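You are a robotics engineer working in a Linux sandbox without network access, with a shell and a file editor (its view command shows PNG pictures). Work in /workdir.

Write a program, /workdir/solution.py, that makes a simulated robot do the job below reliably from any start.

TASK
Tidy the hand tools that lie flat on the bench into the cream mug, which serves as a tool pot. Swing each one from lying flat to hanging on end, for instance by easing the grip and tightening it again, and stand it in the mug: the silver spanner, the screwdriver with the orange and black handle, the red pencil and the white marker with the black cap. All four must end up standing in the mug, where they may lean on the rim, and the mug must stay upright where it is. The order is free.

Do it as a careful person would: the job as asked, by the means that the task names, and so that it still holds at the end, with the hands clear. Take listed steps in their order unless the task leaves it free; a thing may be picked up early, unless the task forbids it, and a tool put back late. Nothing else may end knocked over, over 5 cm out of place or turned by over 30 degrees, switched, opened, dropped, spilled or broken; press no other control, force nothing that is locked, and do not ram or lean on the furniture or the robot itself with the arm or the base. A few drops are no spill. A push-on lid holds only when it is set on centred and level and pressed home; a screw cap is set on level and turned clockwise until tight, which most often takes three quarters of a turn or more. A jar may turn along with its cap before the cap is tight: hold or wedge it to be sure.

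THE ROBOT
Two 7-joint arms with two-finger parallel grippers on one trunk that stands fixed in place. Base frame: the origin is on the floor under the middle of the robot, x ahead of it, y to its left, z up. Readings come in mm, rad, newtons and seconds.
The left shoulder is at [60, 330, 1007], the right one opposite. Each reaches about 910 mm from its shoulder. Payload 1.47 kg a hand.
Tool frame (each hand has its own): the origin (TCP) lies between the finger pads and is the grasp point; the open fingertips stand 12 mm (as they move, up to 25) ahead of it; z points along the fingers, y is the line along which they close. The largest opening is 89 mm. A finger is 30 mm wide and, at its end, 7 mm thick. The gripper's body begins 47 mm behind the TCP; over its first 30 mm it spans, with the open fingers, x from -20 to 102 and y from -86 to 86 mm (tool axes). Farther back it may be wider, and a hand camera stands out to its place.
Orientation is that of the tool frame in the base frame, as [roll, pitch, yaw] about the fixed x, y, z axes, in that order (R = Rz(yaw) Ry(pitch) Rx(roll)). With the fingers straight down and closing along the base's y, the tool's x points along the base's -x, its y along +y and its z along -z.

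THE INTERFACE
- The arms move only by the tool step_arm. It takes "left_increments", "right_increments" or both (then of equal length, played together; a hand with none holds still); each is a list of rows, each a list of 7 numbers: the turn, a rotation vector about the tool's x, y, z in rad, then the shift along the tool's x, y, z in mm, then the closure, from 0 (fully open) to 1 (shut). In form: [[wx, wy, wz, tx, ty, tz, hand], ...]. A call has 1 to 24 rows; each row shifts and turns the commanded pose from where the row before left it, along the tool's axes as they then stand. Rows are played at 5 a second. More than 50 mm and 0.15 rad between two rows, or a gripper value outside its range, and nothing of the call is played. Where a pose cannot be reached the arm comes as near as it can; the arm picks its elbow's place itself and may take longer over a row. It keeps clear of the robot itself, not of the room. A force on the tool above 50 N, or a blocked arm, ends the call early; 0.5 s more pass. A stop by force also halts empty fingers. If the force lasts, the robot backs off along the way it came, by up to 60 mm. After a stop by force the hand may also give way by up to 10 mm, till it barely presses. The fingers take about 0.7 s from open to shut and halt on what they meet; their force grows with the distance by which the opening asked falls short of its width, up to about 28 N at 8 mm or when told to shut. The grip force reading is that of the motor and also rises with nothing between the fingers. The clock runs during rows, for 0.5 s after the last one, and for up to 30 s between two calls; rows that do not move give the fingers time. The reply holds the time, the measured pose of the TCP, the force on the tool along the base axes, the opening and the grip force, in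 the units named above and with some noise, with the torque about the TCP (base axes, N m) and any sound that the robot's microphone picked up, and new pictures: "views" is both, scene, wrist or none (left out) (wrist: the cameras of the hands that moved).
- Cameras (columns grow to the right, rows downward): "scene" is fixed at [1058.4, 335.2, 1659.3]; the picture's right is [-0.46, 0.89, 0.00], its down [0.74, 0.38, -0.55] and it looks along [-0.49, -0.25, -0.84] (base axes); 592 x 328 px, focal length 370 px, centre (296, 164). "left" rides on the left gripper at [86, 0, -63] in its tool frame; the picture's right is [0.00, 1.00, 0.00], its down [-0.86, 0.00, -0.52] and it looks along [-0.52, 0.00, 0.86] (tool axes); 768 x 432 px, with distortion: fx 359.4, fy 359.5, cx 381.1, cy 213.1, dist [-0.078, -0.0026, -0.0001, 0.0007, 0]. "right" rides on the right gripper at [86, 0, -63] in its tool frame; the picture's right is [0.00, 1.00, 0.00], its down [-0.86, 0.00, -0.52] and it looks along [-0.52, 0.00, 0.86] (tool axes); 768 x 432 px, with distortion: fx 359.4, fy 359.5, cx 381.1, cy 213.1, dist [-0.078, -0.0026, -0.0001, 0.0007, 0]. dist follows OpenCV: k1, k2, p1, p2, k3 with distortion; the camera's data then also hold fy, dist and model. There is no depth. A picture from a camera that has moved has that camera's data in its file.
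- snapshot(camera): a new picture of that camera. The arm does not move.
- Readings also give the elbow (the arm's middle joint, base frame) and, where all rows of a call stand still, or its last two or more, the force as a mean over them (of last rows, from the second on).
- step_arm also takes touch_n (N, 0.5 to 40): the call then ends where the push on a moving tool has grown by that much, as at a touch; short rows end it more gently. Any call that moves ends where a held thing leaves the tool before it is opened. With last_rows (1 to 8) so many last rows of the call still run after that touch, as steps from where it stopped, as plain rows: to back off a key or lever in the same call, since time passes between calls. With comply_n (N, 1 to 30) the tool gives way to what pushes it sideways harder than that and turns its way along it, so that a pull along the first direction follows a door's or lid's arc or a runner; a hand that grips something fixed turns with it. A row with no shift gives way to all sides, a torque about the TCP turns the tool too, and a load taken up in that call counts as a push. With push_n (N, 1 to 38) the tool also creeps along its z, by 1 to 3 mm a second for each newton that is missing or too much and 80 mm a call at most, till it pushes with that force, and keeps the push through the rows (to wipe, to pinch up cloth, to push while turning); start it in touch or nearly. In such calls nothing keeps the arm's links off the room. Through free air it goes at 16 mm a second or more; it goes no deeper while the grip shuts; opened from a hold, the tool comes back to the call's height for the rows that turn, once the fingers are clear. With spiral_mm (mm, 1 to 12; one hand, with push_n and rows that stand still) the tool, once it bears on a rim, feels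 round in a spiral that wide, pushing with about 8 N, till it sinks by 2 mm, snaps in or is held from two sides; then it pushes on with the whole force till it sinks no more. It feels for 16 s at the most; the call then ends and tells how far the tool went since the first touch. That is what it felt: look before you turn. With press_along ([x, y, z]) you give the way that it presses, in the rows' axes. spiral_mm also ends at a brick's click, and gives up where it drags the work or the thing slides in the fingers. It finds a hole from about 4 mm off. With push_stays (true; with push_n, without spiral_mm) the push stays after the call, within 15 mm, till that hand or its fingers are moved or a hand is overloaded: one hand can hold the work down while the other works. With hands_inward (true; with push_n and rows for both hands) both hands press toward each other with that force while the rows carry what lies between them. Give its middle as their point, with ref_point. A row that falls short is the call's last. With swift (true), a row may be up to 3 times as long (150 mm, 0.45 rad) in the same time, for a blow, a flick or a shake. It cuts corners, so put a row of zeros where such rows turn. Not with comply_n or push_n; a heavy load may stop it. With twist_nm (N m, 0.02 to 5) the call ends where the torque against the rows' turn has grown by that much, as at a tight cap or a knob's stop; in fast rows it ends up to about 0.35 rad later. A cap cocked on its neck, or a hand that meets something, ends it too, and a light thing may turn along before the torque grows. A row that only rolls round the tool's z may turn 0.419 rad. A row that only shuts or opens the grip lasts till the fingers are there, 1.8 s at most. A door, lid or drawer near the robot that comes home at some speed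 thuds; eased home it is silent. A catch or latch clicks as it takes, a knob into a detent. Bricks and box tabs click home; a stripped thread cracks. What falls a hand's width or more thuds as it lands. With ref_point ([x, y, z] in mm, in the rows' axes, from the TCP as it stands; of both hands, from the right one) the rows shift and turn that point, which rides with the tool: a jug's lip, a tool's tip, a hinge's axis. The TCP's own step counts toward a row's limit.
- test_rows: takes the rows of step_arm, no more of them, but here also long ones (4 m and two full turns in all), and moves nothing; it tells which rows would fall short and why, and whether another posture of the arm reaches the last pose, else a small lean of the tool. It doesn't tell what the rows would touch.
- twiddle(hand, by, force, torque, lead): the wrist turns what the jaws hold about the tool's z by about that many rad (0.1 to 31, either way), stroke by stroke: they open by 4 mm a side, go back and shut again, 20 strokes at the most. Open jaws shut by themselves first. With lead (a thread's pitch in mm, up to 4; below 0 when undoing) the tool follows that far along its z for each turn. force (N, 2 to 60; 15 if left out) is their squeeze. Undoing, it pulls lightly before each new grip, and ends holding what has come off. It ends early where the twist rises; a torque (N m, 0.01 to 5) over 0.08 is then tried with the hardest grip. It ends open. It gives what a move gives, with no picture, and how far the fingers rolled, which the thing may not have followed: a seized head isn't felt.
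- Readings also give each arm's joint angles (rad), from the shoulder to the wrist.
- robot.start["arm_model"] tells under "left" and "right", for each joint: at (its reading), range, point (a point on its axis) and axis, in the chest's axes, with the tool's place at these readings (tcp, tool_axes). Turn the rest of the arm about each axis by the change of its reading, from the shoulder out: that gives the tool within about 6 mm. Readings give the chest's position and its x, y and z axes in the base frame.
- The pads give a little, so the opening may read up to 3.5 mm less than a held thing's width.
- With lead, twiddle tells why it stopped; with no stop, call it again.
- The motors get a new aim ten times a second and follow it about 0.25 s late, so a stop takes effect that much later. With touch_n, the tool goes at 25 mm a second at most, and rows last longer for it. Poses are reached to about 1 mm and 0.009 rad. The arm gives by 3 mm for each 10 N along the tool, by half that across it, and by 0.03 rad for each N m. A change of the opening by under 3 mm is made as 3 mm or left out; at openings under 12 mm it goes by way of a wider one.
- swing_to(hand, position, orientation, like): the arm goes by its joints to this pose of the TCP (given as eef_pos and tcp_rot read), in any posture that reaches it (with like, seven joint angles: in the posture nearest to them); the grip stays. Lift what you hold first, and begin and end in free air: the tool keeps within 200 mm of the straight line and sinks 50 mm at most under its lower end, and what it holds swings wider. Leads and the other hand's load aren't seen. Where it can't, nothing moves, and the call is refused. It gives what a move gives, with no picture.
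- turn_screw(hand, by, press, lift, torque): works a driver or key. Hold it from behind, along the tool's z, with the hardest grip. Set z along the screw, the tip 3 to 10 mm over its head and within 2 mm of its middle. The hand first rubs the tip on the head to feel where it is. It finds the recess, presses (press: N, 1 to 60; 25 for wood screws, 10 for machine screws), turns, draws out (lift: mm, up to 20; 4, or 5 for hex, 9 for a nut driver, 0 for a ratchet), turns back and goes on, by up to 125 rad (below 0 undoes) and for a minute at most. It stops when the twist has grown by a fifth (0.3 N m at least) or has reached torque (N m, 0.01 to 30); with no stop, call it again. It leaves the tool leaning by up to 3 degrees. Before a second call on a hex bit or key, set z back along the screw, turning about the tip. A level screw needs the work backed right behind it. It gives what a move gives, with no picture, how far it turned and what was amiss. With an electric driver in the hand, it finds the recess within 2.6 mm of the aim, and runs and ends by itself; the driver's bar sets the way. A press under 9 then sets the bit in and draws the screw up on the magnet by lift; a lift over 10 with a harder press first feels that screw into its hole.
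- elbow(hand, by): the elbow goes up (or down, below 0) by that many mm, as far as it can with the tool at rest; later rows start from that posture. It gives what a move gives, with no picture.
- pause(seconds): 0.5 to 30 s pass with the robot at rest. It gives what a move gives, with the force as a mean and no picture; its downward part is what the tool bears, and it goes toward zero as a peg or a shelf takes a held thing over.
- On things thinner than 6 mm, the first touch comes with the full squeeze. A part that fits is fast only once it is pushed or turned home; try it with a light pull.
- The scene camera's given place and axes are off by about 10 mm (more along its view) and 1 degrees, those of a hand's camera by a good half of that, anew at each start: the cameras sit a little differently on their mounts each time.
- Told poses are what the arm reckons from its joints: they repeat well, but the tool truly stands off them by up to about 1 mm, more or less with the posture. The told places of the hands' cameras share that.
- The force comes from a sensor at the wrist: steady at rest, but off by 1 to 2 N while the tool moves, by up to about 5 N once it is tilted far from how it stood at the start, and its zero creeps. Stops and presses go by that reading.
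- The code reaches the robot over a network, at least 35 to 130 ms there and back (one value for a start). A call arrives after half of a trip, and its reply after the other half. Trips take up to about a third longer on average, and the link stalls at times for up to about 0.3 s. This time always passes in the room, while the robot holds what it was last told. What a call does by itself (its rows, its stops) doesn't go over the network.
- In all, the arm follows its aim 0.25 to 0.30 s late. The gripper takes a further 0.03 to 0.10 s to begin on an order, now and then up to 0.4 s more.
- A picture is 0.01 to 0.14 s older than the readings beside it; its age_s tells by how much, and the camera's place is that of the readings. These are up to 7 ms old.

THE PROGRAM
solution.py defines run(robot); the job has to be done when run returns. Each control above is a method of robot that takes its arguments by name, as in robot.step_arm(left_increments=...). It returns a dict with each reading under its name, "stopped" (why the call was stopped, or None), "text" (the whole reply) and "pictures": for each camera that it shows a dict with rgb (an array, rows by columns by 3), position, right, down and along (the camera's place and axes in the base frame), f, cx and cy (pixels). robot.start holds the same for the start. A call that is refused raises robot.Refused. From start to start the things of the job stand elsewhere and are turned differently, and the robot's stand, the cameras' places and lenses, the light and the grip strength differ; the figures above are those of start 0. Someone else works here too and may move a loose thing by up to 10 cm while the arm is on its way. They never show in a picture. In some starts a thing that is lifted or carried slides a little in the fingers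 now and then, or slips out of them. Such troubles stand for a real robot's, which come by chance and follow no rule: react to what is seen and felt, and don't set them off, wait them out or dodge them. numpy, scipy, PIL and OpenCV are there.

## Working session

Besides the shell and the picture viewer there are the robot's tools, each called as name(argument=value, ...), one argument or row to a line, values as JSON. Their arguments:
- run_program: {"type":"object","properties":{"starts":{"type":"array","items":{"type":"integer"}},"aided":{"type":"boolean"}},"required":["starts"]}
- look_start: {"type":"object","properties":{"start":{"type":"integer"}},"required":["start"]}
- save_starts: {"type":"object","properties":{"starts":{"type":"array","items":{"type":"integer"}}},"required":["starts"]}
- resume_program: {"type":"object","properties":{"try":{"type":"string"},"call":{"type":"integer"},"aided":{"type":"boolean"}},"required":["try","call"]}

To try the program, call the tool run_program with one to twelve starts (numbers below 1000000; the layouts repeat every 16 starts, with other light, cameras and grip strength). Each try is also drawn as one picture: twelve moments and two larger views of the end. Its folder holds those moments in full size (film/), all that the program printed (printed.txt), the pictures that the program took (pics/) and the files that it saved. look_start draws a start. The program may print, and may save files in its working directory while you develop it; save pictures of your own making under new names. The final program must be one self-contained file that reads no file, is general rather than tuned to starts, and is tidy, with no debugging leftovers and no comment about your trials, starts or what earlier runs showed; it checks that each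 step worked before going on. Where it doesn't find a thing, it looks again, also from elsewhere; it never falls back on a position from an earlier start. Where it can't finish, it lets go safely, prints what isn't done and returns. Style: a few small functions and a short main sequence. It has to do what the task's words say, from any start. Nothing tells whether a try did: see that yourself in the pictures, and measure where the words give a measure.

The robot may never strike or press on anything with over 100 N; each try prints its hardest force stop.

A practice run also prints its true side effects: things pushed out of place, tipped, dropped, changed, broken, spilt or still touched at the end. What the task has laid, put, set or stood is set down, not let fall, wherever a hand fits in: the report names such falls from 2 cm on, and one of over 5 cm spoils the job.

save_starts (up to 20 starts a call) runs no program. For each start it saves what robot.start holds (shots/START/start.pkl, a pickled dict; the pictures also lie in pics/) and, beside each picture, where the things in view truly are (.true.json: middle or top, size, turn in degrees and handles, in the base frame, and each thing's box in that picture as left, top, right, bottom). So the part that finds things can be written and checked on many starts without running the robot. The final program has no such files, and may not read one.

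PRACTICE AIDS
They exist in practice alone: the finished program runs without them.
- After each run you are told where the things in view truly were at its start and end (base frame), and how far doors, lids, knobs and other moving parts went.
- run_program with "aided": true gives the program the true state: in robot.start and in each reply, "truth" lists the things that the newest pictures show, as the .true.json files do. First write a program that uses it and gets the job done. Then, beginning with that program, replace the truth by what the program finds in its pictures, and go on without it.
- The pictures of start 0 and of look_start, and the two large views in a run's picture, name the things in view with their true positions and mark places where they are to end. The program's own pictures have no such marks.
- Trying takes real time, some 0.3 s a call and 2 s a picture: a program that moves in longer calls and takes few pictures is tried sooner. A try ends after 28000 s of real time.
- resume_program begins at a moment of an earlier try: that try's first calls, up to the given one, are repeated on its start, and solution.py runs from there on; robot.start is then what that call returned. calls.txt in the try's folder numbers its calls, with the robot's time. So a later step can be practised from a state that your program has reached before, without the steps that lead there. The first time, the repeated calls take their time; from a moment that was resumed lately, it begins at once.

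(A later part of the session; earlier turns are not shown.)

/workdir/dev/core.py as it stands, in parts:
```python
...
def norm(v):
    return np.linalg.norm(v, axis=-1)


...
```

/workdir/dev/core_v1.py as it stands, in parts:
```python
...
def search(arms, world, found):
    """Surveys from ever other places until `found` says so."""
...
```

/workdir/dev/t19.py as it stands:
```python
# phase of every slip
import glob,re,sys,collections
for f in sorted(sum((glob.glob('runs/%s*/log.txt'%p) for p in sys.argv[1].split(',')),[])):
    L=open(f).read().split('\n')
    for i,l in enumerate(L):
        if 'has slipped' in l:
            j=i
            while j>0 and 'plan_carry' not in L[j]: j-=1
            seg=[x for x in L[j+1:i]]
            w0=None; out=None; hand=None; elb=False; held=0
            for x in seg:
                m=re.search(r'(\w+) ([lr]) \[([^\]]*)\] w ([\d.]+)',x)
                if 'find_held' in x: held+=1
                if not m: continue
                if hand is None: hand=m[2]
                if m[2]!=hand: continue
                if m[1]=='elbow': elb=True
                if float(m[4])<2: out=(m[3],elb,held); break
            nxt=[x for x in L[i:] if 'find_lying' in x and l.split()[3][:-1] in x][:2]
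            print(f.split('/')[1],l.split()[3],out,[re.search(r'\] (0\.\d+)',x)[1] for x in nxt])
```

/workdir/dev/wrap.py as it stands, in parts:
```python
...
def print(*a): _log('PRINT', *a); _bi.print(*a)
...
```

```bash
cd /workdir; grep -E 'plan_grasp|PRINT|STOP|plan_carry|find_lying screw' runs/024_start90/log.txt | cut -c1-170; echo; grep -A16 plan_side runs/025_start90/log.txt | cut -c1-150; python3 dev/t19.py 012,015,017,018,019,020,023
```

```text
 26  302.7 find_lying screwdriver [0, 1, 2, 3] 0.14 mid [530. 378. 766.] ax [-16. -99.   0.] err [-167.8  688.9    5.5] (1.1s)
 26  302.7 find_lying screwdriver [4, 5, 6, 7] 0.38 mid [ 699. -310.  766.] ax [   9. -100.    0.] err [0.9 1.2 5.5] (1.2s)
 26  302.7 plan_grasp right (129, False, -0.2, False) [ 701.4 -337.8  775. ] yaw -84 (0.0s)
 30  320.5 find_lying screwdriver [8] 0.58 mid [ 702. -309.  766.] ax [  10. -100.    0.] err [3.8 1.6 5.5] (0.3s)
 30  320.5 plan_grasp right (129, False, -0.2, False) [ 704.6 -337.4  775. ] yaw -84 (0.0s)
 32  324.1       step_ r [ 705 -337  794] w 19.6 q [-0.3  0.8  0.3  1.4  0.   1.   1.4] elb 1167 F [0. 0. 0.] STOP stopped in row 7 (right hand): the force on the tool ch
 32  324.1 PRINT screwdriver: a finger came down on something
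 58  368.3 find_lying screwdriver [12, 13, 14, 15] 0.13 mid [536. 377. 766.] ax [-16. -99.   0.] err [-162.   687.8    5.5] (1.2s)
 69  386.1 find_lying screwdriver [16, 17, 18, 19] 0.38 mid [ 698. -310.  766.] ax [   9. -100.    0.] err [0.4 0.8 5.5] (1.1s)
 69  386.1 plan_grasp right (145, False, -0.2, False) [ 702.3 -354.2  775. ] yaw -84 (0.0s)
 73  394.5 find_lying screwdriver [20] 0.63 mid [ 702. -309.  766.] ax [ 10. -99.   0.] err [3.6 1.8 5.5] (0.3s)
 73  394.5 plan_grasp right (145, False, -0.2, False) [ 706.  -353.1  775. ] yaw -84 (0.1s)
 75  398.3       step_ r [ 706 -353  791] w 20.1 q [-0.3  0.8  0.2  1.3  0.   1.   1.4] elb 1162 F [-0.  0.  1.] STOP stopped in row 8 (right hand): the force on the tool
 75  398.3 PRINT screwdriver: a finger came down on something
101  441.1 find_lying screwdriver [24, 25, 26, 27] 0.13 mid [535. 377. 766.] ax [-15. -99.   0.] err [-162.6  687.8    5.5] (1.2s)
112  459.0 find_lying screwdriver [28, 29, 30, 31] 0.40 mid [ 699. -310.  766.] ax [   9. -100.    0.] err [0.7 1.2 5.5] (1.2s)
112  459.0 plan_grasp right (143.85, True, 0, True) [ 695.  -268.9  775. ] yaw 95 (0.1s)
116  467.8 find_lying screwdriver [32] 0.51 mid [ 701. -308.  766.] ax [ 11. -99.   0.] err [3.  2.7 5.5] (0.3s)
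116  467.8 plan_grasp right (143.85, True, 0, True) [ 696.6 -267.4  775. ] yaw 96 (0.1s)
118  471.7       step_ r [ 696 -267  791] w 45.2 q [ 0.2  0.8 -0.1  1.4  0.1  0.9 -1.6] elb 1180 F [ 0. -0.  1.] STOP stopped in row 7 (right hand): the force on the tool
120  475.3 plan_carry [ 631. -101.  820.] h 820 (0.2s)
125  483.6       step_ r [ 631 -100  793] w 31.3 q [ 0.4  0.7  0.   1.6  0.   0.9 -1.5] elb 1200 F [0. 0. 0.] STOP stopped in row 10 (right hand): the force on the tool c
126  484.8 PRINT screwdriver: it is first moved to where the hand has room
152  527.0 find_lying screwdriver [36, 37, 38, 39] 0.39 mid [ 644. -144.  766.] ax [ 32. -95.   0.] err [ 1.5 -1.3  5.5] (1.3s)
152  527.0 plan_grasp right (129, False, -0.2, False) [ 653.6 -170.9  775. ] yaw -71 (0.1s)
156  535.2 find_lying screwdriver [40] 0.73 mid [ 646. -141.  766.] ax [ 31. -95.   0.] err [3.2 2.1 5.5] (0.3s)
156  535.2 plan_grasp right (129, False, -0.2, False) [ 655.1 -167.6  775. ] yaw -71 (0.1s)
159  540.6       step_ r [ 655 -167  778] w 20.4 q [-0.1  0.8  0.4  1.5 -0.1  0.9  1.5] elb 1178 F [0. 0. 0.] STOP stopped in row 6 (right hand): the force on the tool ch
160  541.9 plan_carry [ 636. -114.  820.] h 820 (0.4s)
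161  544.0       step_ r [ 637 -116  820] w 0.0 q [-0.1  0.7  0.4  1.6 -0.1  0.9  1.6] elb 1200 F [ 0. -0. -0.] STOP stopped in row 6 (right hand): the held thing left th
170  557.4 PRINT screwdriver: it has slipped
196  599.8 find_lying screwdriver [44, 45, 46, 47] 0.40 mid [ 661. -152.  766.] ax [ 19. -98.   0.] err [-1.8 -0.6  0.5] (1.2s)
196  599.8 plan_grasp right (129, False, -0.2, False) [ 666.5 -179.3  775. ] yaw -79 (0.1s)
200  608.2 find_lying screwdriver [48] 0.69 mid [ 665. -152.  766.] ax [ 18. -98.   0.] err [ 2.2 -0.6  0.5] (0.3s)
200  608.2 plan_grasp right (129, False, -0.2, False) [ 670.3 -179.2  775. ] yaw -79 (0.1s)
203  613.8       step_ r [ 670 -180  777] w 20.4 q [-0.1  0.8  0.4  1.5 -0.1  0.9  1.6] elb 1174 F [-0.  0.  1.] STOP stopped in row 6 (right hand): the force on the tool
204  615.1 plan_carry [ 637. -115.  820.] h 820 (0.4s)
216  645.9       step_ r [643 150 887] w 6.0 q [-0.1  1.1  0.8  1.4  1.2  0.7 -2.3] elb 1111 F [-2.  1. -1.] STOP stopped in row 8 (right hand): the force on the tool cha
230  664.9 PRINT ['screwdriver', 'marker']

 58  277.6 plan_side_grasp right [633.6 -38.7 814.7] yaw 72 tilt 60 (0.0s)
 59  282.4       step_ r [ 400 -329 1100] w 54.7 q [-0.1 -0.9 -0.   2.5  0.2  1.  -0.4] elb 1238 F [-1.  1.  1.]  
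 60  286.6       step_ r [615 -98 848] w 54.7 q [ 0.6  0.5 -0.5  2.   1.7  1.1 -2.3] elb 1233 F [-1.  1. -1.]  
 61  290.3       step_ r [633 -38 815] w 54.7 q [ 0.6  0.7 -0.4  1.9  1.8  1.  -2.3] elb 1202 F [-1.  1. -1.]  
 62  292.1       step_ r [633 -38 816] w 33.7 q [ 0.6  0.7 -0.4  1.9  1.8  1.  -2.3] elb 1204 F [-1.  1. -1.]  
 63  294.1       step_ r [615 -97 840] w 33.7 q [ 0.6  0.6 -0.5  2.   1.7  1.1 -2.4] elb 1231 F [-1.  1. -2.]  
 63  294.1 plan_carry [ 660. -178.  820.] h 820 (0.3s)
 64  295.3       step_ r [615 -97 840] w 33.7 q [ 0.6  0.6 -0.5  2.   1.7  1.1 -2.4] elb 1231 F [-1.  1. -2.]  
 65  296.9       step_ r [ 660 -188  839] w 33.7 q [ 0.3  0.8 -0.5  1.6  1.5  1.5 -2.4] elb 1169 F [-1.  0. -2.]  
 66  299.1       step_ r [ 661 -189  851] w 26.4 q [ 0.3  0.8 -0.5  1.6  1.5  1.5 -2.3] elb 1176 F [-1.  2.  1.]  
 67  301.9       step_ r [ 661 -178  858] w 26.0 q [ 0.7  0.8 -0.8  1.5  0.9  1.3 -2. ] elb 1190 F [ 0.  0. -1.]  
 68  304.1       step_ r [ 660 -179  820] w 26.0 q [ 1.1  1.  -1.1  1.6  0.5  1.  -1.8] elb 1136 F [-0.  0. -0.]  
 69  307.4       step_ r [ 660 -177  779] w 26.0 q [ 1.1  1.1 -1.   1.5  0.5  0.9 -1.8] elb 1117 F [0. 0. 1.] STOP stopped in row 13 (right hand): the
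 70  308.7       step_ r [ 661 -178  779] w 55.3 q [ 1.1  1.1 -1.   1.5  0.5  0.9 -1.8] elb 1117 F [-0. -0.  1.]  
 70  308.7 PRINT screwdriver: it had landed on its butt
 71  311.3       step_ r [ 654 -157 1070] w 55.3 q [ 1.   0.8 -1.2  1.   0.3  1.6 -1.8] elb 1193 F [ 0. -0.  1.]  
 72  314.1       swing r [ 399 -330 1099] w 55.3 q [-0.1 -0.9 -0.   2.5  0.2  1.  -0.4] elb 1237 F [-1.  1.  1.]  
012_start12 spanner: None ['0.51', '0.64']
012_start14 spanner: ('628 351 820', False, 0) ['0.51', '0.63']
012_start14 spanner: ('628 352 820', False, 0) ['0.51', '0.60']
012_start14 spanner: ('628 352 820', False, 0) ['0.51', '0.68']
012_start17 spanner: ('692 207 888', False, 0) ['0.53', '0.72']
012_start17 spanner: ('650 354 820', False, 0) ['0.54', '0.72']
012_start18 spanner: ('668 329 820', False, 0) ['0.53', '0.62']
012_start20 screwdriver: (' 591 -254  820', False, 0) ['0.23', '0.51']
012_start20 pencil: ('664 285 895', True, 0) ['0.85', '0.95']
012_start20 spanner: ('665 308 820', False, 0) ['0.56', '0.59']
012_start23 screwdriver: (' 664 -382  820', False, 0) ['0.17', '0.38']
015_start26 screwdriver: (' 609 -117  819', False, 0) ['0.51', '0.63']
015_start26 screwdriver: (' 607 -116  914', True, 0) ['0.39', '0.70']
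015_start26 screwdriver: (' 609 -114  820', False, 0) ['0.48', '0.73']
015_start27 spanner: ('605 315 821', False, 0) ['0.49', '0.68']
015_start28 pencil: ('560 329 957', True, 0) ['0.72', '0.73']
015_start36 screwdriver: (' 618 -260  820', False, 0) ['0.22', '0.16']
015_start36 spanner: ('659 326 933', True, 0) ['0.48', '0.59']
015_start36 spanner: None ['0.50', '0.63']
017_start37 pencil: ('666 285 820', False, 0) ['0.69', '0.92']
017_start37 spanner: ('668 308 820', False, 0) ['0.55', '0.64']
017_start38 spanner: ('583 428 820', False, 0) ['0.51', '0.68']
017_start38 spanner: None ['0.50', '0.68']
017_start39 marker: (' 664 -288  820', False, 0) ['0.07', '0.70']
017_start40 screwdriver: (' 638 -273  820', False, 0) ['0.26', '0.61']
017_start40 pencil: ('710 306 889', False, 0) ['0.68', '0.91']
017_start41 screwdriver: (' 670 -182  820', False, 0) ['0.32', '0.70']
017_start46 screwdriver: (' 623 -234  940', True, 0) ['0.41', '0.65']
017_start46 screwdriver: (' 622 -231  928', True, 0) ['0.33', '0.61']
017_start46 screwdriver: (' 623 -224  876', True, 0) ['0.32', '0.53']
017_start46 screwdriver: (' 624 -224  820', False, 0) ['0.31', '0.55']
017_start46 spanner: ('626 360 923', True, 0) ['0.51', '0.62']
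017_start47 spanner: None ['0.56', '0.67']
017_start47 spanner: ('622 245 907', True, 0) ['0.57', '0.65']
018_start49 spanner: ('647 354 890', False, 0) ['0.57', '0.63']
018_start50 screwdriver: (' 612 -140  812', False, 0) ['0.41', '0.72']
019_start49 pencil: ('640 352 956', True, 0) ['0.87', '0.56']
019_start60 spanner: ('568 327 853', True, 0) ['0.43', '0.65']
019_start60 spanner: ('568 327 887', True, 0) ['0.45', '0.64']
019_start64 screwdriver: (' 648 -216  820', False, 0) ['0.15', '0.38']
019_start64 screwdriver: (' 671   40 1081', True, 2) ['0.16', '0.15']
019_start64 spanner: ('654 362 820', False, 0) ['0.47', '0.65']
019_start64 spanner: ('656 362 820', False, 0) ['0.45', '0.68']
019_start65 spanner: ('650 356 883', False, 0) ['0.48', '0.61']
019_start66 screwdriver: (' 666 -246  820', False, 0) ['0.38', '0.72']
019_start66 screwdriver: (' 667 -248  820', False, 0) ['0.36', '0.68']
020_start64 screwdriver: (' 646 -202  926', True, 0) ['0.40', '0.52']
020_start64 spanner: ('655 360 821', False, 0) ['0.42', '0.68']
020_start69 spanner: ('668 307 820', False, 0) ['0.54', '0.69']
020_start70 screwdriver: (' 582  -27 1010', True, 0) ['0.26', '0.58']
020_start70 pencil: ('625 448 819', False, 0) ['0.66', '0.95']
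020_start72 screwdriver: (' 640 -151  994', True, 0) ['0.20', '0.47']
020_start72 screwdriver: (' 677 -116  819', False, 0) ['0.20', '0.41']
020_start72 screwdriver: (' 632 -148  993', True, 0) ['0.20', '0.17']
020_start74 spanner: ('614 472 925', True, 0) ['0.52', '0.64']
020_start76 pencil: (' 566  225 1012', True, 1) ['0.73', '0.65']
020_start76 spanner: ('566 328 820', False, 0) ['0.45', '0.63']
020_start76 spanner: ('559 349 992', True, 0) ['0.12', '0.13']
020_start80 screwdriver: (' 642 -127  820', False, 0) ['0.37', '0.68']
020_start80 spanner: ('654 362 821', False, 0) ['0.31', '0.58']
023_start81 spanner: ('684 284 890', False, 0) ['0.54', '0.65']
023_start81 spanner: ('679 369 820', False, 0) ['0.53', '0.67']
023_start81 spanner: ('679 358 820', False, 0) ['0.53', '0.63']
023_start86 pencil: ('640 439 820', False, 0) ['0.87', '0.96']
023_start90 screwdriver: ('638   8 993', True, 0) ['0.14', '0.13']
023_start90 pencil: (' 625  363 1011', True, 0) ['0.83', '0.94']
023_start92 screwdriver: (' 597 -250  820', False, 0) ['0.28', '0.65']
```

```bash
cd /workdir; cp dev/core.py dev/core_v7.py; cat dev/core.py dev/wrap.py > solution.py
```

```text
(no output)
```

run_program(
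  starts=[93,94,95,96,97,98,99,100,101,102,103,104],
  aided=true,
)

```text
start 93: the program ran to its end; ended at 426 s after 231 calls; force stops 0; side effects: none; picture: runs/026_start93/film.png
truly, at the start (base frame, mm): spanner middle [565.0, 400.0, 754.0], turned -92.0 degrees; mug middle [617.0, 123.0, 797.0], turned -59.0 degrees; cross screwdriver middle [540.0, -200.0, 765.0], turned -90.0 degrees; pencil middle [674.0, 296.0, 754.0], turned 58.0 degrees; whiteboard marker middle [627.0, -226.0, 759.0], turned -90.0 degrees; black marker cap middle [570.0, -225.0, 759.0], turned -90.0 degrees
truly, at the end (base frame, mm): spanner middle [597.0, 169.0, 843.0], turned -79.0 degrees; mug middle [617.0, 123.0, 797.0], turned -59.0 degrees; cross screwdriver middle [601.0, 121.0, 858.0], turned -95.0 degrees; pencil middle [584.0, 120.0, 838.0], turned -85.0 degrees; whiteboard marker middle [624.0, 147.0, 834.0], turned 45.0 degrees; black marker cap middle [623.0, 147.0, 777.0], turned 45.0 degrees
truly, parts that move: home key slides from 0 (shut) to 2 (open) mm: -0 at the start, -0 to -0 on the way, -0 at the end; shutter key slides from 0 (shut) to 2 (open) mm: -0 at the start, -0 to -0 on the way, -0 at the end; tilt down key slides from 0 (shut) to 2 (open) mm: -0 at the start, -0 to -0 on the way, -0 at the end; tilt up key slides from 0 (shut) to 2 (open) mm: -0 at the start, -0 to -0 on the way, -0 at the end; elbow down key slides from 0 (shut) to 2 (open) mm: -0 at the start, -0 to -0 on the way, -0 at the end; elbow up key slides from 0 (shut) to 2 (open) mm: -0 at the start, -0 to -0 on the way, -0 at the end; lens focus ring turns from 0 (shut) to 120 (open) degrees: 0 at the start, 0 to 0 on the way, 0 at the end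; camera head turns from 0 (shut) to 40 (open) degrees: 0 at the start, 0 to 0 on the way, 0 at the end
screwdriver: it has slipped
screwdriver: it has slipped
All four tools stand in the mug.

start 94: the program ran to its end; ended at 408 s after 203 calls; force stops 0; side effects: none; picture: runs/026_start94/film.png
truly, at the start (base frame, mm): spanner middle [556.0, 321.0, 754.0], turned -76.0 degrees; mug middle [662.0, 52.0, 797.0], turned -80.0 degrees; cross screwdriver middle [590.0, -150.0, 765.0], turned -90.0 degrees; pencil middle [690.0, 430.0, 754.0], turned -131.0 degrees; whiteboard marker middle [677.0, -176.0, 759.0], turned -90.0 degrees; black marker cap middle [620.0, -176.0, 759.0], turned -90.0 degrees
truly, at the end (base frame, mm): spanner middle [655.0, 102.0, 844.0], turned -83.0 degrees; mug middle [662.0, 52.0, 797.0], turned -80.0 degrees; cross screwdriver middle [652.0, 54.0, 858.0], turned -106.0 degrees; pencil middle [635.0, 56.0, 834.0], turned 85.0 degrees; whiteboard marker middle [680.0, 76.0, 834.0], turned 37.0 degrees
truly, parts that move: home key slides from 0 (shut) to 2 (open) mm: -0 at the start, -0 to -0 on the way, -0 at the end; shutter key slides from 0 (shut) to 2 (open) mm: -0 at the start, -0 to -0 on the way, -0 at the end; tilt down key slides from 0 (shut) to 2 (open) mm: -0 at the start, -0 to -0 on the way, -0 at the end; tilt up key slides from 0 (shut) to 2 (open) mm: -0 at the start, -0 to -0 on the way, -0 at the end; elbow down key slides from 0 (shut) to 2 (open) mm: -0 at the start, -0 to -0 on the way, -0 at the end; parts scale tare button slides from 0 (shut) to 2 (open) mm: -0 at the start, -0 to -0 on the way, -0 at the end; tight bore of the green idler wheel slides from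 0 (shut) to 5 (open) mm: 0 at the start, 0 to 0 on the way, 0 at the end; lens focus ring turns from 0 (shut) to 120 (open) degrees: 0 at the start, 0 to 0 on the way, 0 at the end
screwdriver: the fingers do not hold it
All four tools stand in the mug.

start 95: the program ran to its end; ended at 299 s after 158 calls; force stops 0; side effects: none; picture: runs/026_start95/film.png
truly, at the start (base frame, mm): spanner middle [603.0, 211.0, 754.0], turned 163.0 degrees; mug middle [647.0, -52.0, 797.0], turned -126.0 degrees; cross screwdriver middle [598.0, -194.0, 765.0], turned -6.0 degrees; pencil middle [773.0, 146.0, 754.0], turned 5.0 degrees; whiteboard marker middle [677.0, -276.0, 759.0], turned -90.0 degrees; black marker cap middle [620.0, -276.0, 759.0], turned -90.0 degrees
truly, at the end (base frame, mm): spanner middle [649.0, -6.0, 844.0], turned -77.0 degrees; mug middle [647.0, -52.0, 797.0], turned -126.0 degrees; cross screwdriver middle [650.0, -53.0, 858.0], turned -111.0 degrees; pencil middle [633.0, -53.0, 836.0], turned 91.0 degrees; whiteboard marker middle [674.0, -28.0, 834.0], turned 32.0 degrees
truly, parts that move: home key slides from 0 (shut) to 2 (open) mm: -0 at the start, -0 to -0 on the way, -0 at the end; tilt down key slides from 0 (shut) to 2 (open) mm: -0 at the start, -0 to -0 on the way, -0 at the end; shutter key slides from 0 (shut) to 2 (open) mm: -0 at the start, -0 to -0 on the way, -0 at the end; elbow down key slides from 0 (shut) to 2 (open) mm: -0 at the start, -0 to -0 on the way, -0 at the end; tilt up key slides from 0 (shut) to 2 (open) mm: -0 at the start, -0 to -0 on the way, -0 at the end; lift down key slides from 0 (shut) to 2 (open) mm: -0 at the start, -0 to -0 on the way, -0 at the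 end; elbow up key slides from 0 (shut) to 2 (open) mm: -0 at the start, -0 to -0 on the way, -0 at the end; pan right key slides from 0 (shut) to 2 (open) mm: -0 at the start, -0 to -0 on the way, -0 at the end
All four tools stand in the mug.

start 96: the program ran to its end; ended at 363 s after 197 calls; force stops 0; side effects: none; picture: runs/026_start96/film.png
truly, at the start (base frame, mm): spanner middle [638.0, 392.0, 754.0], turned -88.0 degrees; mug middle [688.0, 95.0, 797.0], turned 77.0 degrees; cross screwdriver middle [612.0, -47.0, 765.0], turned -16.0 degrees; pencil middle [747.0, 392.0, 754.0], turned -89.0 degrees; whiteboard marker middle [677.0, -176.0, 759.0], turned -90.0 degrees; black marker cap middle [620.0, -176.0, 759.0], turned -90.0 degrees
truly, at the end (base frame, mm): spanner middle [673.0, 108.0, 843.0], turned -77.0 degrees; mug middle [688.0, 95.0, 797.0], turned 77.0 degrees; cross screwdriver middle [679.0, 61.0, 858.0], turned -105.0 degrees; pencil middle [662.0, 57.0, 838.0], turned -79.0 degrees; whiteboard marker middle [704.0, 84.0, 834.0], turned 37.0 degrees
truly, parts that move: home key slides from 0 (shut) to 2 (open) mm: -0 at the start, -0 to -0 on the way, -0 at the end; shutter key slides from 0 (shut) to 2 (open) mm: -0 at the start, -0 to -0 on the way, -0 at the end; tilt down key slides from 0 (shut) to 2 (open) mm: -0 at the start, -0 to -0 on the way, -0 at the end; tilt up key slides from 0 (shut) to 2 (open) mm: -0 at the start, -0 to -0 on the way, -0 at the end; elbow down key slides from 0 (shut) to 2 (open) mm: -0 at the start, -0 to -0 on the way, -0 at the end; tight bore of the green idler wheel slides from 0 (shut) to 5 (open) mm: 0 at the start, 0 to 0 on the way, 0 at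 the end; parts scale tare button slides from 0 (shut) to 2 (open) mm: -0 at the start, -0 to -0 on the way, -0 at the end; lens focus ring turns from 0 (shut) to 120 (open) degrees: 0 at the start, 0 to 0 on the way, 0 at the end
spanner: it has slipped
All four tools stand in the mug.

start 97: the program ran to its end; ended at 322 s after 163 calls; force stops 0; side effects: none; picture: runs/026_start97/film.png
truly, at the start (base frame, mm): spanner middle [656.0, 217.0, 754.0], turned 166.0 degrees; mug middle [672.0, 90.0, 797.0], turned 116.0 degrees; cross screwdriver middle [590.0, -200.0, 765.0], turned -90.0 degrees; pencil middle [731.0, 406.0, 754.0], turned -136.0 degrees; whiteboard marker middle [677.0, -226.0, 759.0], turned -90.0 degrees
truly, at the end (base frame, mm): spanner middle [676.0, 106.0, 842.0], turned 90.0 degrees; mug middle [672.0, 90.0, 797.0], turned 116.0 degrees; cross screwdriver middle [672.0, 57.0, 858.0], turned -106.0 degrees; pencil middle [655.0, 58.0, 837.0], turned -90.0 degrees; whiteboard marker middle [700.0, 81.0, 834.0], turned 43.0 degrees
truly, parts that move: home key slides from 0 (shut) to 2 (open) mm: -0 at the start, -0 to -0 on the way, -0 at the end; tilt down key slides from 0 (shut) to 2 (open) mm: -0 at the start, -0 to -0 on the way, -0 at the end; shutter key slides from 0 (shut) to 2 (open) mm: -0 at the start, -0 to -0 on the way, -0 at the end; elbow down key slides from 0 (shut) to 2 (open) mm: -0 at the start, -0 to -0 on the way, -0 at the end; tilt up key slides from 0 (shut) to 2 (open) mm: -0 at the start, -0 to -0 on the way, -0 at the end; elbow up key slides from 0 (shut) to 2 (open) mm: -0 at the start, -0 to -0 on the way, -0 at the end; lift down key slides from 0 (shut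) to 2 (open) mm: -0 at the start, -0 to -0 on the way, -0 at the end; parts scale tare button slides from 0 (shut) to 2 (open) mm: -0 at the start, -0 to -0 on the way, -0 at the end
All four tools stand in the mug.

start 98: the program ran to its end; ended at 355 s after 186 calls; force stops 0; side effects: none; picture: runs/026_start98/film.png
truly, at the start (base frame, mm): spanner middle [560.0, 150.0, 754.0], turned -98.0 degrees; mug middle [684.0, 54.0, 797.0], turned 159.0 degrees; cross screwdriver middle [587.0, -146.0, 765.0], turned 165.0 degrees; pencil middle [658.0, 294.0, 754.0], turned -118.0 degrees; whiteboard marker middle [677.0, -226.0, 759.0], turned -90.0 degrees; black marker cap middle [620.0, -225.0, 759.0], turned -90.0 degrees
truly, at the end (base frame, mm): spanner middle [690.0, 79.0, 843.0], turned -73.0 degrees; mug middle [684.0, 54.0, 797.0], turned 159.0 degrees; cross screwdriver middle [692.0, 31.0, 858.0], turned -108.0 degrees; pencil middle [672.0, 36.0, 841.0], turned -114.0 degrees; whiteboard marker middle [719.0, 57.0, 834.0], turned 42.0 degrees
truly, parts that move: home key slides from 0 (shut) to 2 (open) mm: -0 at the start, -0 to -0 on the way, -0 at the end; tilt down key slides from 0 (shut) to 2 (open) mm: -0 at the start, -0 to -0 on the way, -0 at the end; shutter key slides from 0 (shut) to 2 (open) mm: -0 at the start, -0 to -0 on the way, -0 at the end; elbow down key slides from 0 (shut) to 2 (open) mm: -0 at the start, -0 to -0 on the way, -0 at the end; tilt up key slides from 0 (shut) to 2 (open) mm: -0 at the start, -0 to -0 on the way, -0 at the end; elbow up key slides from 0 (shut) to 2 (open) mm: -0 at the start, -0 to -0 on the way, -0 at the end; lift down key slides from 0 (shut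) to 2 (open) mm: -0 at the start, -0 to -0 on the way, -0 at the end; parts scale tare button slides from 0 (shut) to 2 (open) mm: -0 at the start, -0 to -0 on the way, -0 at the end
screwdriver: the fingers do not hold it
All four tools stand in the mug.

start 99: the program ran to its end; ended at 401 s after 232 calls; force stops 0; side effects: none; picture: runs/026_start99/film.png
truly, at the start (base frame, mm): spanner middle [408.0, 231.0, 754.0], turned 41.0 degrees; mug middle [511.0, 23.0, 797.0], turned -51.0 degrees; cross screwdriver middle [404.0, -171.0, 765.0], turned -84.0 degrees; pencil middle [566.0, 359.0, 754.0], turned -96.0 degrees; whiteboard marker middle [527.0, -276.0, 759.0], turned -90.0 degrees; black marker cap middle [470.0, -276.0, 759.0], turned -90.0 degrees
truly, at the end (base frame, mm): spanner middle [492.0, 68.0, 844.0], turned -78.0 degrees; mug middle [511.0, 23.0, 797.0], turned -51.0 degrees; cross screwdriver middle [496.0, 23.0, 858.0], turned -94.0 degrees; pencil middle [478.0, 18.0, 836.0], turned -87.0 degrees; whiteboard marker middle [519.0, 48.0, 834.0], turned 55.0 degrees; parts scale tare button middle [639.0, -415.0, 769.0], slid to -0.0 (shut 0.0, open 2.0); home key middle [647.0, 454.0, 778.0], slid to -0.0 (shut 0.0, open 2.0); black marker cap middle [518.0, 48.0, 777.0], turned 55.0 degrees
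truly, parts that move: parts scale tare button slides from 0 (shut) to 2 (open) mm: -0 at the start, -0 to -0 on the way, -0 at the end; home key slides from 0 (shut) to 2 (open) mm: -0 at the start, -0 to -0 on the way, -0 at the end; shutter key slides from 0 (shut) to 2 (open) mm: -0 at the start, -0 to -0 on the way, -0 at the end; tilt down key slides from 0 (shut) to 2 (open) mm: -0 at the start, -0 to -0 on the way, -0 at the end; tilt up key slides from 0 (shut) to 2 (open) mm: -0 at the start, -0 to -0 on the way, -0 at the end; elbow down key slides from 0 (shut) to 2 (open) mm: -0 at the start, -0 to -0 on the way, -0 at the end; elbow up key slides from 0 (shut) to 2 (open) mm: -0 at the start, -0 to -0 on the way, -0 at the end; lift down key slides from 0 (shut) to 2 (open) mm: -0 at the start, -0 to -0 on the way, -0 at the end
screwdriver: the fingers do not hold it
pencil: it has slipped
All four tools stand in the mug.

start 100: the program ran to its end; ended at 576 s after 304 calls; force stops 0; side effects: none; picture: runs/026_start100/film.png
truly, at the start (base frame, mm): spanner middle [624.0, 231.0, 754.0], turned 167.0 degrees; mug middle [697.0, 7.0, 797.0], turned -92.0 degrees; cross screwdriver middle [541.0, -219.0, 765.0], turned -90.0 degrees; pencil middle [685.0, 395.0, 754.0], turned -67.0 degrees; whiteboard marker middle [677.0, -226.0, 759.0], turned -90.0 degrees; black marker cap middle [620.0, -225.0, 759.0], turned -90.0 degrees
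truly, at the end (base frame, mm): spanner middle [697.0, 58.0, 846.0], turned -117.0 degrees; mug middle [697.0, 7.0, 797.0], turned -92.0 degrees; cross screwdriver middle [699.0, 0.0, 859.0], turned -74.0 degrees; pencil middle [681.0, 9.0, 831.0], turned -104.0 degrees; whiteboard marker middle [716.0, 32.0, 834.0], turned 33.0 degrees
truly, parts that move: home key slides from 0 (shut) to 2 (open) mm: -0 at the start, -0 to -0 on the way, -0 at the end; tilt down key slides from 0 (shut) to 2 (open) mm: -0 at the start, -0 to -0 on the way, -0 at the end; shutter key slides from 0 (shut) to 2 (open) mm: -0 at the start, -0 to -0 on the way, -0 at the end; tilt up key slides from 0 (shut) to 2 (open) mm: -0 at the start, -0 to -0 on the way, -0 at the end; elbow up key slides from 0 (shut) to 2 (open) mm: -0 at the start, -0 to -0 on the way, -0 at the end; elbow down key slides from 0 (shut) to 2 (open) mm: -0 at the start, -0 to -0 on the way, -0 at the end; lift down key slides from 0 (shut) to 2 (open) mm: -0 at the start, -0 to -0 on the way, -0 at the end; parts scale tare button slides from 0 (shut) to 2 (open) mm: -0 at the start, -0 to -0 on the way, -0 at the end
screwdriver: it has slipped
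spanner: it has slipped
spanner: it has slipped
All four tools stand in the mug.

start 101: the program ran to its end; ended at 425 s after 225 calls; force stops 0; side effects: none; picture: runs/026_start101/film.png
truly, at the start (base frame, mm): spanner middle [531.0, 200.0, 754.0], turned -100.0 degrees; mug middle [699.0, 43.0, 797.0], turned 96.0 degrees; cross screwdriver middle [641.0, -196.0, 765.0], turned 163.0 degrees; pencil middle [674.0, 230.0, 754.0], turned 59.0 degrees; whiteboard marker middle [677.0, -276.0, 759.0], turned -90.0 degrees
truly, at the end (base frame, mm): spanner middle [683.0, 16.0, 832.0], turned -137.0 degrees; mug middle [699.0, 41.0, 797.0], turned 93.0 degrees; cross screwdriver middle [702.0, -1.0, 858.0], turned -53.0 degrees; pencil middle [683.0, 2.0, 833.0], turned 102.0 degrees; whiteboard marker middle [717.0, 25.0, 834.0], turned 58.0 degrees
truly, parts that move: home key slides from 0 (shut) to 2 (open) mm: -0 at the start, -0 to -0 on the way, -0 at the end; tilt down key slides from 0 (shut) to 2 (open) mm: -0 at the start, -0 to -0 on the way, -0 at the end; shutter key slides from 0 (shut) to 2 (open) mm: -0 at the start, -0 to -0 on the way, -0 at the end; elbow down key slides from 0 (shut) to 2 (open) mm: -0 at the start, -0 to -0 on the way, -0 at the end; tilt up key slides from 0 (shut) to 2 (open) mm: -0 at the start, -0 to -0 on the way, -0 at the end; lift down key slides from 0 (shut) to 2 (open) mm: -0 at the start, -0 to -0 on the way, -0 at the end; elbow up key slides from 0 (shut) to 2 (open) mm: -0 at the start, -0 to -0 on the way, -0 at the end; pan right key slides from 0 (shut) to 2 (open) mm: -0 at the start, -0 to -0 on the way, -0 at the end
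spanner: it has slipped
All four tools stand in the mug.

start 102: the program ran to its end; ended at 375 s after 201 calls; force stops 0; side effects: none; picture: runs/026_start102/film.png
truly, at the start (base frame, mm): spanner middle [480.0, 260.0, 754.0], turned -98.0 degrees; mug middle [627.0, 141.0, 797.0], turned -16.0 degrees; cross screwdriver middle [516.0, -100.0, 765.0], turned -138.0 degrees; pencil middle [648.0, 279.0, 754.0], turned -153.0 degrees; whiteboard marker middle [627.0, -226.0, 759.0], turned -90.0 degrees
truly, at the end (base frame, mm): spanner middle [597.0, 176.0, 843.0], turned -60.0 degrees; mug middle [627.0, 141.0, 797.0], turned -16.0 degrees; cross screwdriver middle [606.0, 130.0, 858.0], turned -83.0 degrees; pencil middle [589.0, 126.0, 836.0], turned 100.0 degrees; whiteboard marker middle [628.0, 154.0, 834.0], turned 42.0 degrees; black marker cap middle [627.0, 155.0, 777.0], turned 42.0 degrees
truly, parts that move: home key slides from 0 (shut) to 2 (open) mm: -0 at the start, -0 to -0 on the way, -0 at the end; shutter key slides from 0 (shut) to 2 (open) mm: -0 at the start, -0 to -0 on the way, -0 at the end; tilt down key slides from 0 (shut) to 2 (open) mm: -0 at the start, -0 to -0 on the way, -0 at the end; tilt up key slides from 0 (shut) to 2 (open) mm: -0 at the start, -0 to -0 on the way, -0 at the end; elbow down key slides from 0 (shut) to 2 (open) mm: -0 at the start, -0 to -0 on the way, -0 at the end; elbow up key slides from 0 (shut) to 2 (open) mm: -0 at the start, -0 to -0 on the way, -0 at the end; lens focus ring turns from 0 (shut) to 120 (open) degrees: 0 at the start, 0 to 0 on the way, 0 at the end; camera head turns from 0 (shut) to 40 (open) degrees: 0 at the start, 0 to 0 on the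 way, 0 at the end
screwdriver: it has slipped
All four tools stand in the mug.

start 103: the program ran to its end; ended at 617 s after 339 calls; force stops 0; side effects: none; picture: runs/026_start103/film.png
truly, at the start (base frame, mm): spanner middle [580.0, 155.0, 754.0], turned 82.0 degrees; mug middle [710.0, -84.0, 797.0], turned 14.0 degrees; cross screwdriver middle [602.0, -279.0, 765.0], turned 82.0 degrees; pencil middle [718.0, 229.0, 754.0], turned 173.0 degrees; whiteboard marker middle [727.0, -276.0, 759.0], turned -90.0 degrees
truly, at the end (base frame, mm): spanner middle [675.0, -97.0, 830.0], turned 56.0 degrees; mug middle [710.0, -84.0, 797.0], turned 14.0 degrees; cross screwdriver middle [705.0, -111.0, 858.0], turned -45.0 degrees; pencil middle [683.0, -111.0, 832.0], turned -72.0 degrees; whiteboard marker middle [714.0, -80.0, 813.0], turned 114.0 degrees
truly, parts that move: home key slides from 0 (shut) to 2 (open) mm: -0 at the start, -0 to -0 on the way, -0 at the end; tilt down key slides from 0 (shut) to 2 (open) mm: -0 at the start, -0 to -0 on the way, -0 at the end; shutter key slides from 0 (shut) to 2 (open) mm: -0 at the start, -0 to -0 on the way, -0 at the end; elbow down key slides from 0 (shut) to 2 (open) mm: -0 at the start, -0 to -0 on the way, -0 at the end; tilt up key slides from 0 (shut) to 2 (open) mm: -0 at the start, -0 to -0 on the way, -0 at the end; lift down key slides from 0 (shut) to 2 (open) mm: -0 at the start, -0 to -0 on the way, -0 at the end; elbow up key slides from 0 (shut) to 2 (open) mm: -0 at the start, -0 to -0 on the way, -0 at the end; pan right key slides from 0 (shut) to 2 (open) mm: -0 at the start, -0 to -0 on the way, -0 at the end
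marker: it has slipped
marker: it has slipped
screwdriver: it has slipped
All four tools stand in the mug.

start 104: the program ran to its end; ended at 523 s after 290 calls; force stops 0; side effects: none; picture: runs/026_start104/film.png
truly, at the start (base frame, mm): spanner middle [638.0, 290.0, 754.0], turned -82.0 degrees; mug middle [688.0, 15.0, 797.0], turned -21.0 degrees; cross screwdriver middle [550.0, -294.0, 765.0], turned 87.0 degrees; pencil middle [752.0, 264.0, 754.0], turned -64.0 degrees; whiteboard marker middle [677.0, -276.0, 759.0], turned -90.0 degrees; black marker cap middle [620.0, -276.0, 759.0], turned -90.0 degrees
truly, at the end (base frame, mm): spanner middle [661.0, 52.0, 843.0], turned -75.0 degrees; mug middle [688.0, 15.0, 797.0], turned -21.0 degrees; cross screwdriver middle [664.0, 7.0, 858.0], turned -90.0 degrees; pencil middle [646.0, 6.0, 836.0], turned 89.0 degrees; whiteboard marker middle [690.0, 29.0, 834.0], turned 33.0 degrees
truly, parts that move: home key slides from 0 (shut) to 2 (open) mm: -0 at the start, -0 to -0 on the way, -0 at the end; tilt down key slides from 0 (shut) to 2 (open) mm: -0 at the start, -0 to -0 on the way, -0 at the end; shutter key slides from 0 (shut) to 2 (open) mm: -0 at the start, -0 to -0 on the way, -0 at the end; elbow down key slides from 0 (shut) to 2 (open) mm: -0 at the start, -0 to -0 on the way, -0 at the end; tilt up key slides from 0 (shut) to 2 (open) mm: -0 at the start, -0 to -0 on the way, -0 at the end; lift down key slides from 0 (shut) to 2 (open) mm: -0 at the start, -0 to -0 on the way, -0 at the end; elbow up key slides from 0 (shut) to 2 (open) mm: -0 at the start, -0 to -0 on the way, -0 at the end; pan right key slides from 0 (shut) to 2 (open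) mm: -0 at the start, -0 to -0 on the way, -0 at the end
screwdriver: the fingers do not hold it
screwdriver: it has slipped
spanner: it has slipped
spanner: it has slipped
All four tools stand in the mug.
```

```bash
cd /workdir; for s in 94 98 99 104; do echo == $s; grep -B7 'do not hold' runs/026_start$s/log.txt | cut -c1-140; grep -A40 'do not hold' runs/026_start$s/log.txt | grep find_lying | tail -1 | cut -c1-120; done; echo; grep -E 'find_mug|lower|PRINT|plan_slot|find_stand' runs/026_start101/log.txt | tail -32 | cut -c1-130
```

```text
== 94
 64  133.8 find_lying screwdriver [15] 0.69 mid [ 590. -150.  766.] ax [  -1. -100.    0.] err [0.3 0.4 0.5] (0.3s)
 64  133.8 plan_grasp right (129, False, -0.2, False) [ 590.1 -177.7  775. ] yaw -90 (0.1s)
 65  135.3       step_ r [ 590 -178  820] w 20.5 q [-0.3  0.5  0.5  1.9 -0.1  0.7  1.8] elb 1244 F [-0.  0.  0.]  
 66  137.6       step_ r [ 590 -178  785] w 20.5 q [-0.3  0.6  0.5  2.  -0.1  0.6  1.9] elb 1230 F [0. 0. 0.]  
 67  139.3       step_ r [ 590 -178  778] w 20.5 q [-0.2  0.6  0.5  2.  -0.1  0.6  1.9] elb 1228 F [-0.  0.  0.] STOP stopped in row 6 (righ
 68  140.4       step_ r [ 590 -178  778] w 0.0 q [-0.2  0.6  0.5  2.  -0.1  0.6  1.9] elb 1228 F [-0. -0.  0.]  
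 69  141.4       step_ r [ 590 -178  778] w 20.2 q [-0.2  0.6  0.5  2.  -0.1  0.6  1.8] elb 1228 F [-0. -0.  0.]  
 69  141.4 PRINT screwdriver: the fingers do not hold it
100  197.7 find_lying screwdriver [24] 0.62 mid [ 665. -169.  766.] ax [   4. -100.    0.] err [-0.3 -0.3  0.5] (0.3s)
== 98
 63  130.9 find_lying screwdriver [15] 0.78 mid [ 588. -148.  766.] ax [-97.  26.   0.] err [ 0.5 -2.5  0.5] (0.3s)
 63  130.9 plan_grasp right (129, False, -0.2, False) [ 560.4 -141.2  775. ] yaw 165 (0.1s)
 64  132.3       step_ r [ 560 -140  820] w 19.7 q [ 0.4  0.3 -0.1  2.1 -0.2  0.5 -2.3] elb 1268 F [-0. -0. -0.]  
 65  134.5       step_ r [ 561 -142  785] w 19.7 q [ 0.4  0.4 -0.1  2.1 -0.2  0.5 -2.3] elb 1255 F [ 0. -0. -0.]  
 66  136.3       step_ r [ 560 -141  778] w 19.7 q [ 0.5  0.4 -0.1  2.1 -0.2  0.4 -2.3] elb 1251 F [-0. -0. -0.] STOP stopped in row 6 (righ
 67  137.4       step_ r [ 560 -141  778] w 0.0 q [ 0.5  0.4 -0.1  2.1 -0.2  0.4 -2.3] elb 1251 F [-0. -0. -0.]  
 68  138.4       step_ r [ 560 -141  778] w 20.1 q [ 0.5  0.4 -0.1  2.1 -0.2  0.4 -2.3] elb 1251 F [-0. -0. -0.]  
 68  138.4 PRINT screwdriver: the fingers do not hold it
 88  173.8 find_lying screwdriver [20] 0.64 mid [ 604. -207.  766.] ax [-97.  25.   0.] err [-0.8 -2.1  0.5] (0.3s)
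== 99
 64  122.6 find_lying screwdriver [15] 0.79 mid [ 403. -170.  766.] ax [ 11. -99.   0.] err [-0.8  0.7  0.5] (0.3s)
 64  122.6 plan_grasp right (129, False, -0.2, False) [ 406.3 -198.3  775. ] yaw -83 (0.1s)
 65  124.1       step_ r [ 406 -198  819] w 19.5 q [-0.5 -0.1  0.8  2.6  0.5  0.6  1.4] elb 1302 F [-0.  0.  0.]  
 66  126.1       step_ r [ 407 -199  786] w 19.5 q [-0.5  0.   0.8  2.6  0.4  0.5  1.4] elb 1298 F [-0.  0.  0.]  
 67  127.9       step_ r [ 407 -199  778] w 19.5 q [-0.5  0.1  0.8  2.6  0.3  0.4  1.4] elb 1296 F [0. 0. 0.] STOP stopped in row 6 (right h
 68  129.1       step_ r [ 407 -199  778] w 0.0 q [-0.5  0.1  0.8  2.6  0.3  0.4  1.5] elb 1296 F [-0.  0.  0.]  
 69  130.1       step_ r [ 407 -199  778] w 20.0 q [-0.5  0.1  0.8  2.6  0.3  0.4  1.5] elb 1296 F [-0.  0.  0.]  
 69  130.1 PRINT screwdriver: the fingers do not hold it
100  180.4 find_lying screwdriver [24] 0.71 mid [ 453. -251.  766.] ax [  10. -100.    0.] err [-1.2  1.5  0.5] (0.3s)
== 104
 65  127.4 find_lying screwdriver [16] 0.76 mid [ 550. -296.  766.] ax [  5. 100.   0.] err [ 0.5 -2.1  0.5] (0.3s)
 65  127.4 plan_grasp right (129, False, -0.2, False) [ 551.9 -268.   775. ] yaw 87 (0.1s)
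 66  129.0       step_ r [ 552 -268  820] w 19.5 q [ 0.2  0.3 -0.   2.1 -0.3  0.8 -1.1] elb 1268 F [-0.  0.  0.]  
 67  131.2       step_ r [ 551 -267  784] w 19.5 q [ 0.2  0.4 -0.   2.1 -0.3  0.7 -1.1] elb 1257 F [-0.  0. -0.]  
 68  133.0       step_ r [ 552 -268  778] w 19.5 q [ 0.2  0.4 -0.   2.1 -0.3  0.7 -1.1] elb 1255 F [-0.  0.  0.] STOP stopped in row 6 (righ
 69  134.1       step_ r [ 552 -268  778] w 0.0 q [ 0.2  0.4 -0.   2.1 -0.3  0.7 -1.1] elb 1254 F [-0.  0.  0.]  
 70  135.1       step_ r [ 552 -268  778] w 19.9 q [ 0.2  0.4 -0.   2.1 -0.3  0.7 -1.1] elb 1254 F [-0.  0.  0.]  
 70  135.1 PRINT screwdriver: the fingers do not hold it
 90  167.1 find_lying screwdriver [21] 0.56 mid [ 601. -277.  766.] ax [  9. 100.   0.] err [-0.6 -1.1  0.5] (0.3s)

 89  169.8 plan_slot [  0. -18.   0.] swerve 0.0 (0.4s)
 91  171.1 find_mug [22] 0.43 [693.3  25.  750. ] err [-6.   0.5] (0.1s)
 93  179.5 lower True foot [ 1.4  0.1 -8.6] (8.2s)
107  197.4 find_mug [23, 24, 25] 0.44 [698.9  21.4 750. ] err [-1.  -2.1] (0.3s)
107  197.4 find_standing marker [23, 24, 25] 0.43 mid [713.  32. 837.] ax [  1.   3. 100.] err [-0.3  0.9  3.2] (0.5s)
107  197.4 find_standing screwdriver [23, 24, 25] 0.30 mid [696.   3. 860.] ax [ -2.   2. 100.] err [1.9 1.4 1.7] (0.9s)
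120  226.1 find_mug [27] 0.54 [700.2  21.4 750. ] err [ 0.3 -2.2] (0.1s)
122  227.7 plan_slot [-22.   6.   0.] swerve 0.0 (2.0s)
124  232.1 find_mug [29] 0.49 [698.6  21.3 750. ] err [-1.3 -2.3] (0.1s)
126  240.6 lower True foot [-0.4  0.2 -7. ] (11.1s)
140  258.3 find_mug [30, 31, 32] 0.44 [698.4  24.  750. ] err [-1.5  0.5] (0.3s)
140  258.3 find_standing marker [30, 31, 32] 0.48 mid [713.  30. 837.] ax [ -0.   6. 100.] err [ 0.1 -0.9  3.1] (0.5s)
140  258.3 find_standing screwdriver [30, 31, 32] 0.25 mid [693.  10. 860.] ax [  3.  -4. 100.] err [-1.   8.2  1.6] (0.8s)
140  258.3 find_standing pencil [30, 31, 32] 0.59 mid [677.   9. 834.] ax [  3. -47.  88.] err [-1.   4.  -0.7] (0.6s)
155  294.3 find_mug [34] 0.48 [699.8  21.5 750. ] err [-0.1 -2. ] (0.1s)
163  306.4 PRINT spanner: it has slipped
178  337.6 find_mug [35, 36, 37] 0.46 [697.1  23.5 750. ] err [-2.8 -0.1] (0.3s)
178  337.6 find_standing marker [35, 36, 37] 0.49 mid [711.  31. 837.] ax [  3.   1. 100.] err [-2.1 -0.   3.2] (0.8s)
178  337.6 find_standing screwdriver [35, 36, 37] 0.29 mid [690.  10. 860.] ax [  2.  -3. 100.] err [-3.7  8.2  1.7] (0.8s)
178  337.6 find_standing pencil [35, 36, 37] 0.57 mid [675.   9. 835.] ax [  3. -46.  89.] err [-3.4  3.6 -0.5] (0.6s)
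178  337.6 find_standing spanner [35, 36, 37] 0.25 mid [710.  52. 840.] ax [-23.  24.  94.] err [  35.4 -197.4   86. ] (0.6s)
203  388.6 find_mug [43] 0.48 [699.6  21.4 750. ] err [-0.3 -2.2] (0.1s)
205  390.4 plan_slot [-4. 20.  0.] swerve 0.0 (6.7s)
207  395.7 plan_slot [-6. 22.  0.] swerve 0.0 (3.2s)
209  400.0 find_mug [46] 0.41 [698.6  22.  750. ] err [-1.3 -1.5] (0.1s)
211  407.1 lower True foot [-0.3  2.   4.6] (7.1s)
225  425.3 find_mug [47, 48, 49] 0.42 [698.6  24.4 750. ] err [-1.3  0.9] (0.3s)
225  425.3 find_standing marker [47, 48, 49] 0.48 mid [715.  24. 837.] ax [  2.   8. 100.] err [-1.6 -1.4  3. ] (0.5s)
225  425.3 find_standing screwdriver [47, 48, 49] 0.24 mid [700.   8. 859.] ax [ 9. -7. 99.] err [-1.7  8.5  1. ] (0.7s)
225  425.3 find_standing pencil [47, 48, 49] 0.62 mid [681.   5. 833.] ax [ 10. -49.  87.] err [-1.8  3.4 -0.2] (0.5s)
225  425.3 find_standing spanner [47, 48, 49] 0.38 mid [705.  41. 845.] ax [   3.   -2. -100.] err [21.5 24.6 12.9] (0.6s)
225  425.3 PRINT All four tools stand in the mug.
```

```bash
cd /workdir; cat > dev/margins.py <<'EOF'
import glob,re,sys,collections,numpy as np
S=collections.defaultdict(list)
for f in sorted(sum((glob.glob('runs/%s*/log.txt'%p) for p in sys.argv[1].split(',')),[])):
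    for l in open(f):
        m=re.search(r'(find_lying|find_held|find_standing|find_mug) (\w+ )?\[([^\]]*)\] (\d\.\d+).*err \[([^\]]*)\]',l)
        if not m: continue
        e=np.linalg.norm(np.array(m[5].split(),float)[:2]); n=len(m[3].split(','))
        S[m[1],(m[2] or '').strip(),n,'ok' if e<15 else 'BAD'].append((float(m[4]),f.split('/')[1],l.split()[0]))
for k in sorted(S):
    v=sorted(S[k],reverse=k[3]=='BAD'); print(k,len(v),' '.join('%.2f:%s@%s'%(a,b.replace('_start','s'),c) for a,b,c in v[:4]))
EOF
python3 dev/margins.py 017,018,019,020,023,026
```

```text
('find_held', 'marker', 2, 'ok') 161 0.32:018s55@44 0.33:023s88@41 0.34:017s39@88 0.34:023s82@41
('find_held', 'pencil', 2, 'ok') 159 0.21:020s76@143 0.44:020s71@115 0.45:018s50@145 0.45:020s64@169
('find_held', 'screwdriver', 2, 'ok') 160 0.32:020s72@221 0.32:023s89@75 0.35:018s51@79 0.36:017s43@77
('find_held', 'spanner', 2, 'ok') 187 0.23:023s91@152 0.24:018s59@150 0.24:020s74@205 0.24:020s80@242
('find_lying', 'marker', 1, 'ok') 75 0.78:018s58@30 0.79:017s39@75 0.81:026s97@30 0.82:020s64@30
('find_lying', 'marker', 4, 'BAD') 40 0.19:023s81@26 0.17:026s100@26 0.17:019s68@26 0.15:018s51@26
('find_lying', 'marker', 4, 'ok') 110 0.33:019s65@26 0.33:023s86@26 0.36:018s52@26 0.36:023s84@26
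('find_lying', 'pencil', 1, 'ok') 86 0.56:019s49@132 0.64:018s52@100 0.65:020s76@170 0.68:017s36@98
('find_lying', 'pencil', 4, 'BAD') 26 0.42:017s45@26 0.19:020s77@185 0.16:020s77@206 0.14:020s77@142
('find_lying', 'pencil', 4, 'ok') 137 0.12:018s48@26 0.13:018s52@26 0.16:023s84@26 0.16:026s100@26
('find_lying', 'screwdriver', 1, 'ok') 132 0.42:020s72@157 0.44:026s101@63 0.52:020s64@122 0.52:020s64@88
('find_lying', 'screwdriver', 4, 'BAD') 70 0.37:020s80@92 0.26:017s40@97 0.23:026s100@94 0.23:020s72@480
('find_lying', 'screwdriver', 4, 'ok') 185 0.19:020s76@82 0.20:018s55@26 0.26:017s39@26 0.26:017s44@26
('find_lying', 'spanner', 1, 'ok') 133 0.58:020s80@199 0.59:020s80@225 0.60:018s56@132 0.61:017s44@134
('find_lying', 'spanner', 4, 'BAD') 63 0.26:020s70@26 0.26:018s54@26 0.23:017s36@26 0.22:018s51@26
('find_lying', 'spanner', 4, 'ok') 155 0.15:019s68@26 0.16:020s79@27 0.17:023s84@26 0.17:026s95@26
('find_mug', '', 1, 'ok') 598 0.35:026s100@280 0.36:018s49@218 0.36:026s103@211 0.37:017s43@77
('find_mug', '', 3, 'ok') 332 0.31:026s103@339 0.33:026s103@307 0.34:017s40@255 0.34:020s71@165
('find_mug', '', 8, 'ok') 72 0.27:018s51@26 0.27:023s83@26 0.28:026s99@26 0.30:018s59@26
('find_standing', 'marker', 3, 'ok') 332 0.23:020s71@165 0.24:023s87@206 0.27:020s71@97 0.28:017s39@258
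('find_standing', 'pencil', 3, 'BAD') 4 0.12:023s90@496 0.06:020s77@227 0.06:020s77@195 0.06:020s77@131
('find_standing', 'pencil', 3, 'ok') 173 0.05:020s77@163 0.32:018s57@445 0.38:019s57@128 0.41:019s63@161
('find_standing', 'screwdriver', 3, 'BAD') 37 0.23:023s90@758 0.22:023s90@887 0.22:023s90@801 0.22:023s90@629
('find_standing', 'screwdriver', 3, 'ok') 223 0.20:023s84@161 0.22:017s44@164 0.22:018s51@162 0.22:019s60@224
('find_standing', 'spanner', 3, 'BAD') 12 0.38:026s101@225 0.37:023s89@163 0.37:019s57@165 0.35:020s78@168
('find_standing', 'spanner', 3, 'ok') 89 0.16:018s57@445 0.19:018s57@477 0.21:023s83@162 0.23:017s42@163
```

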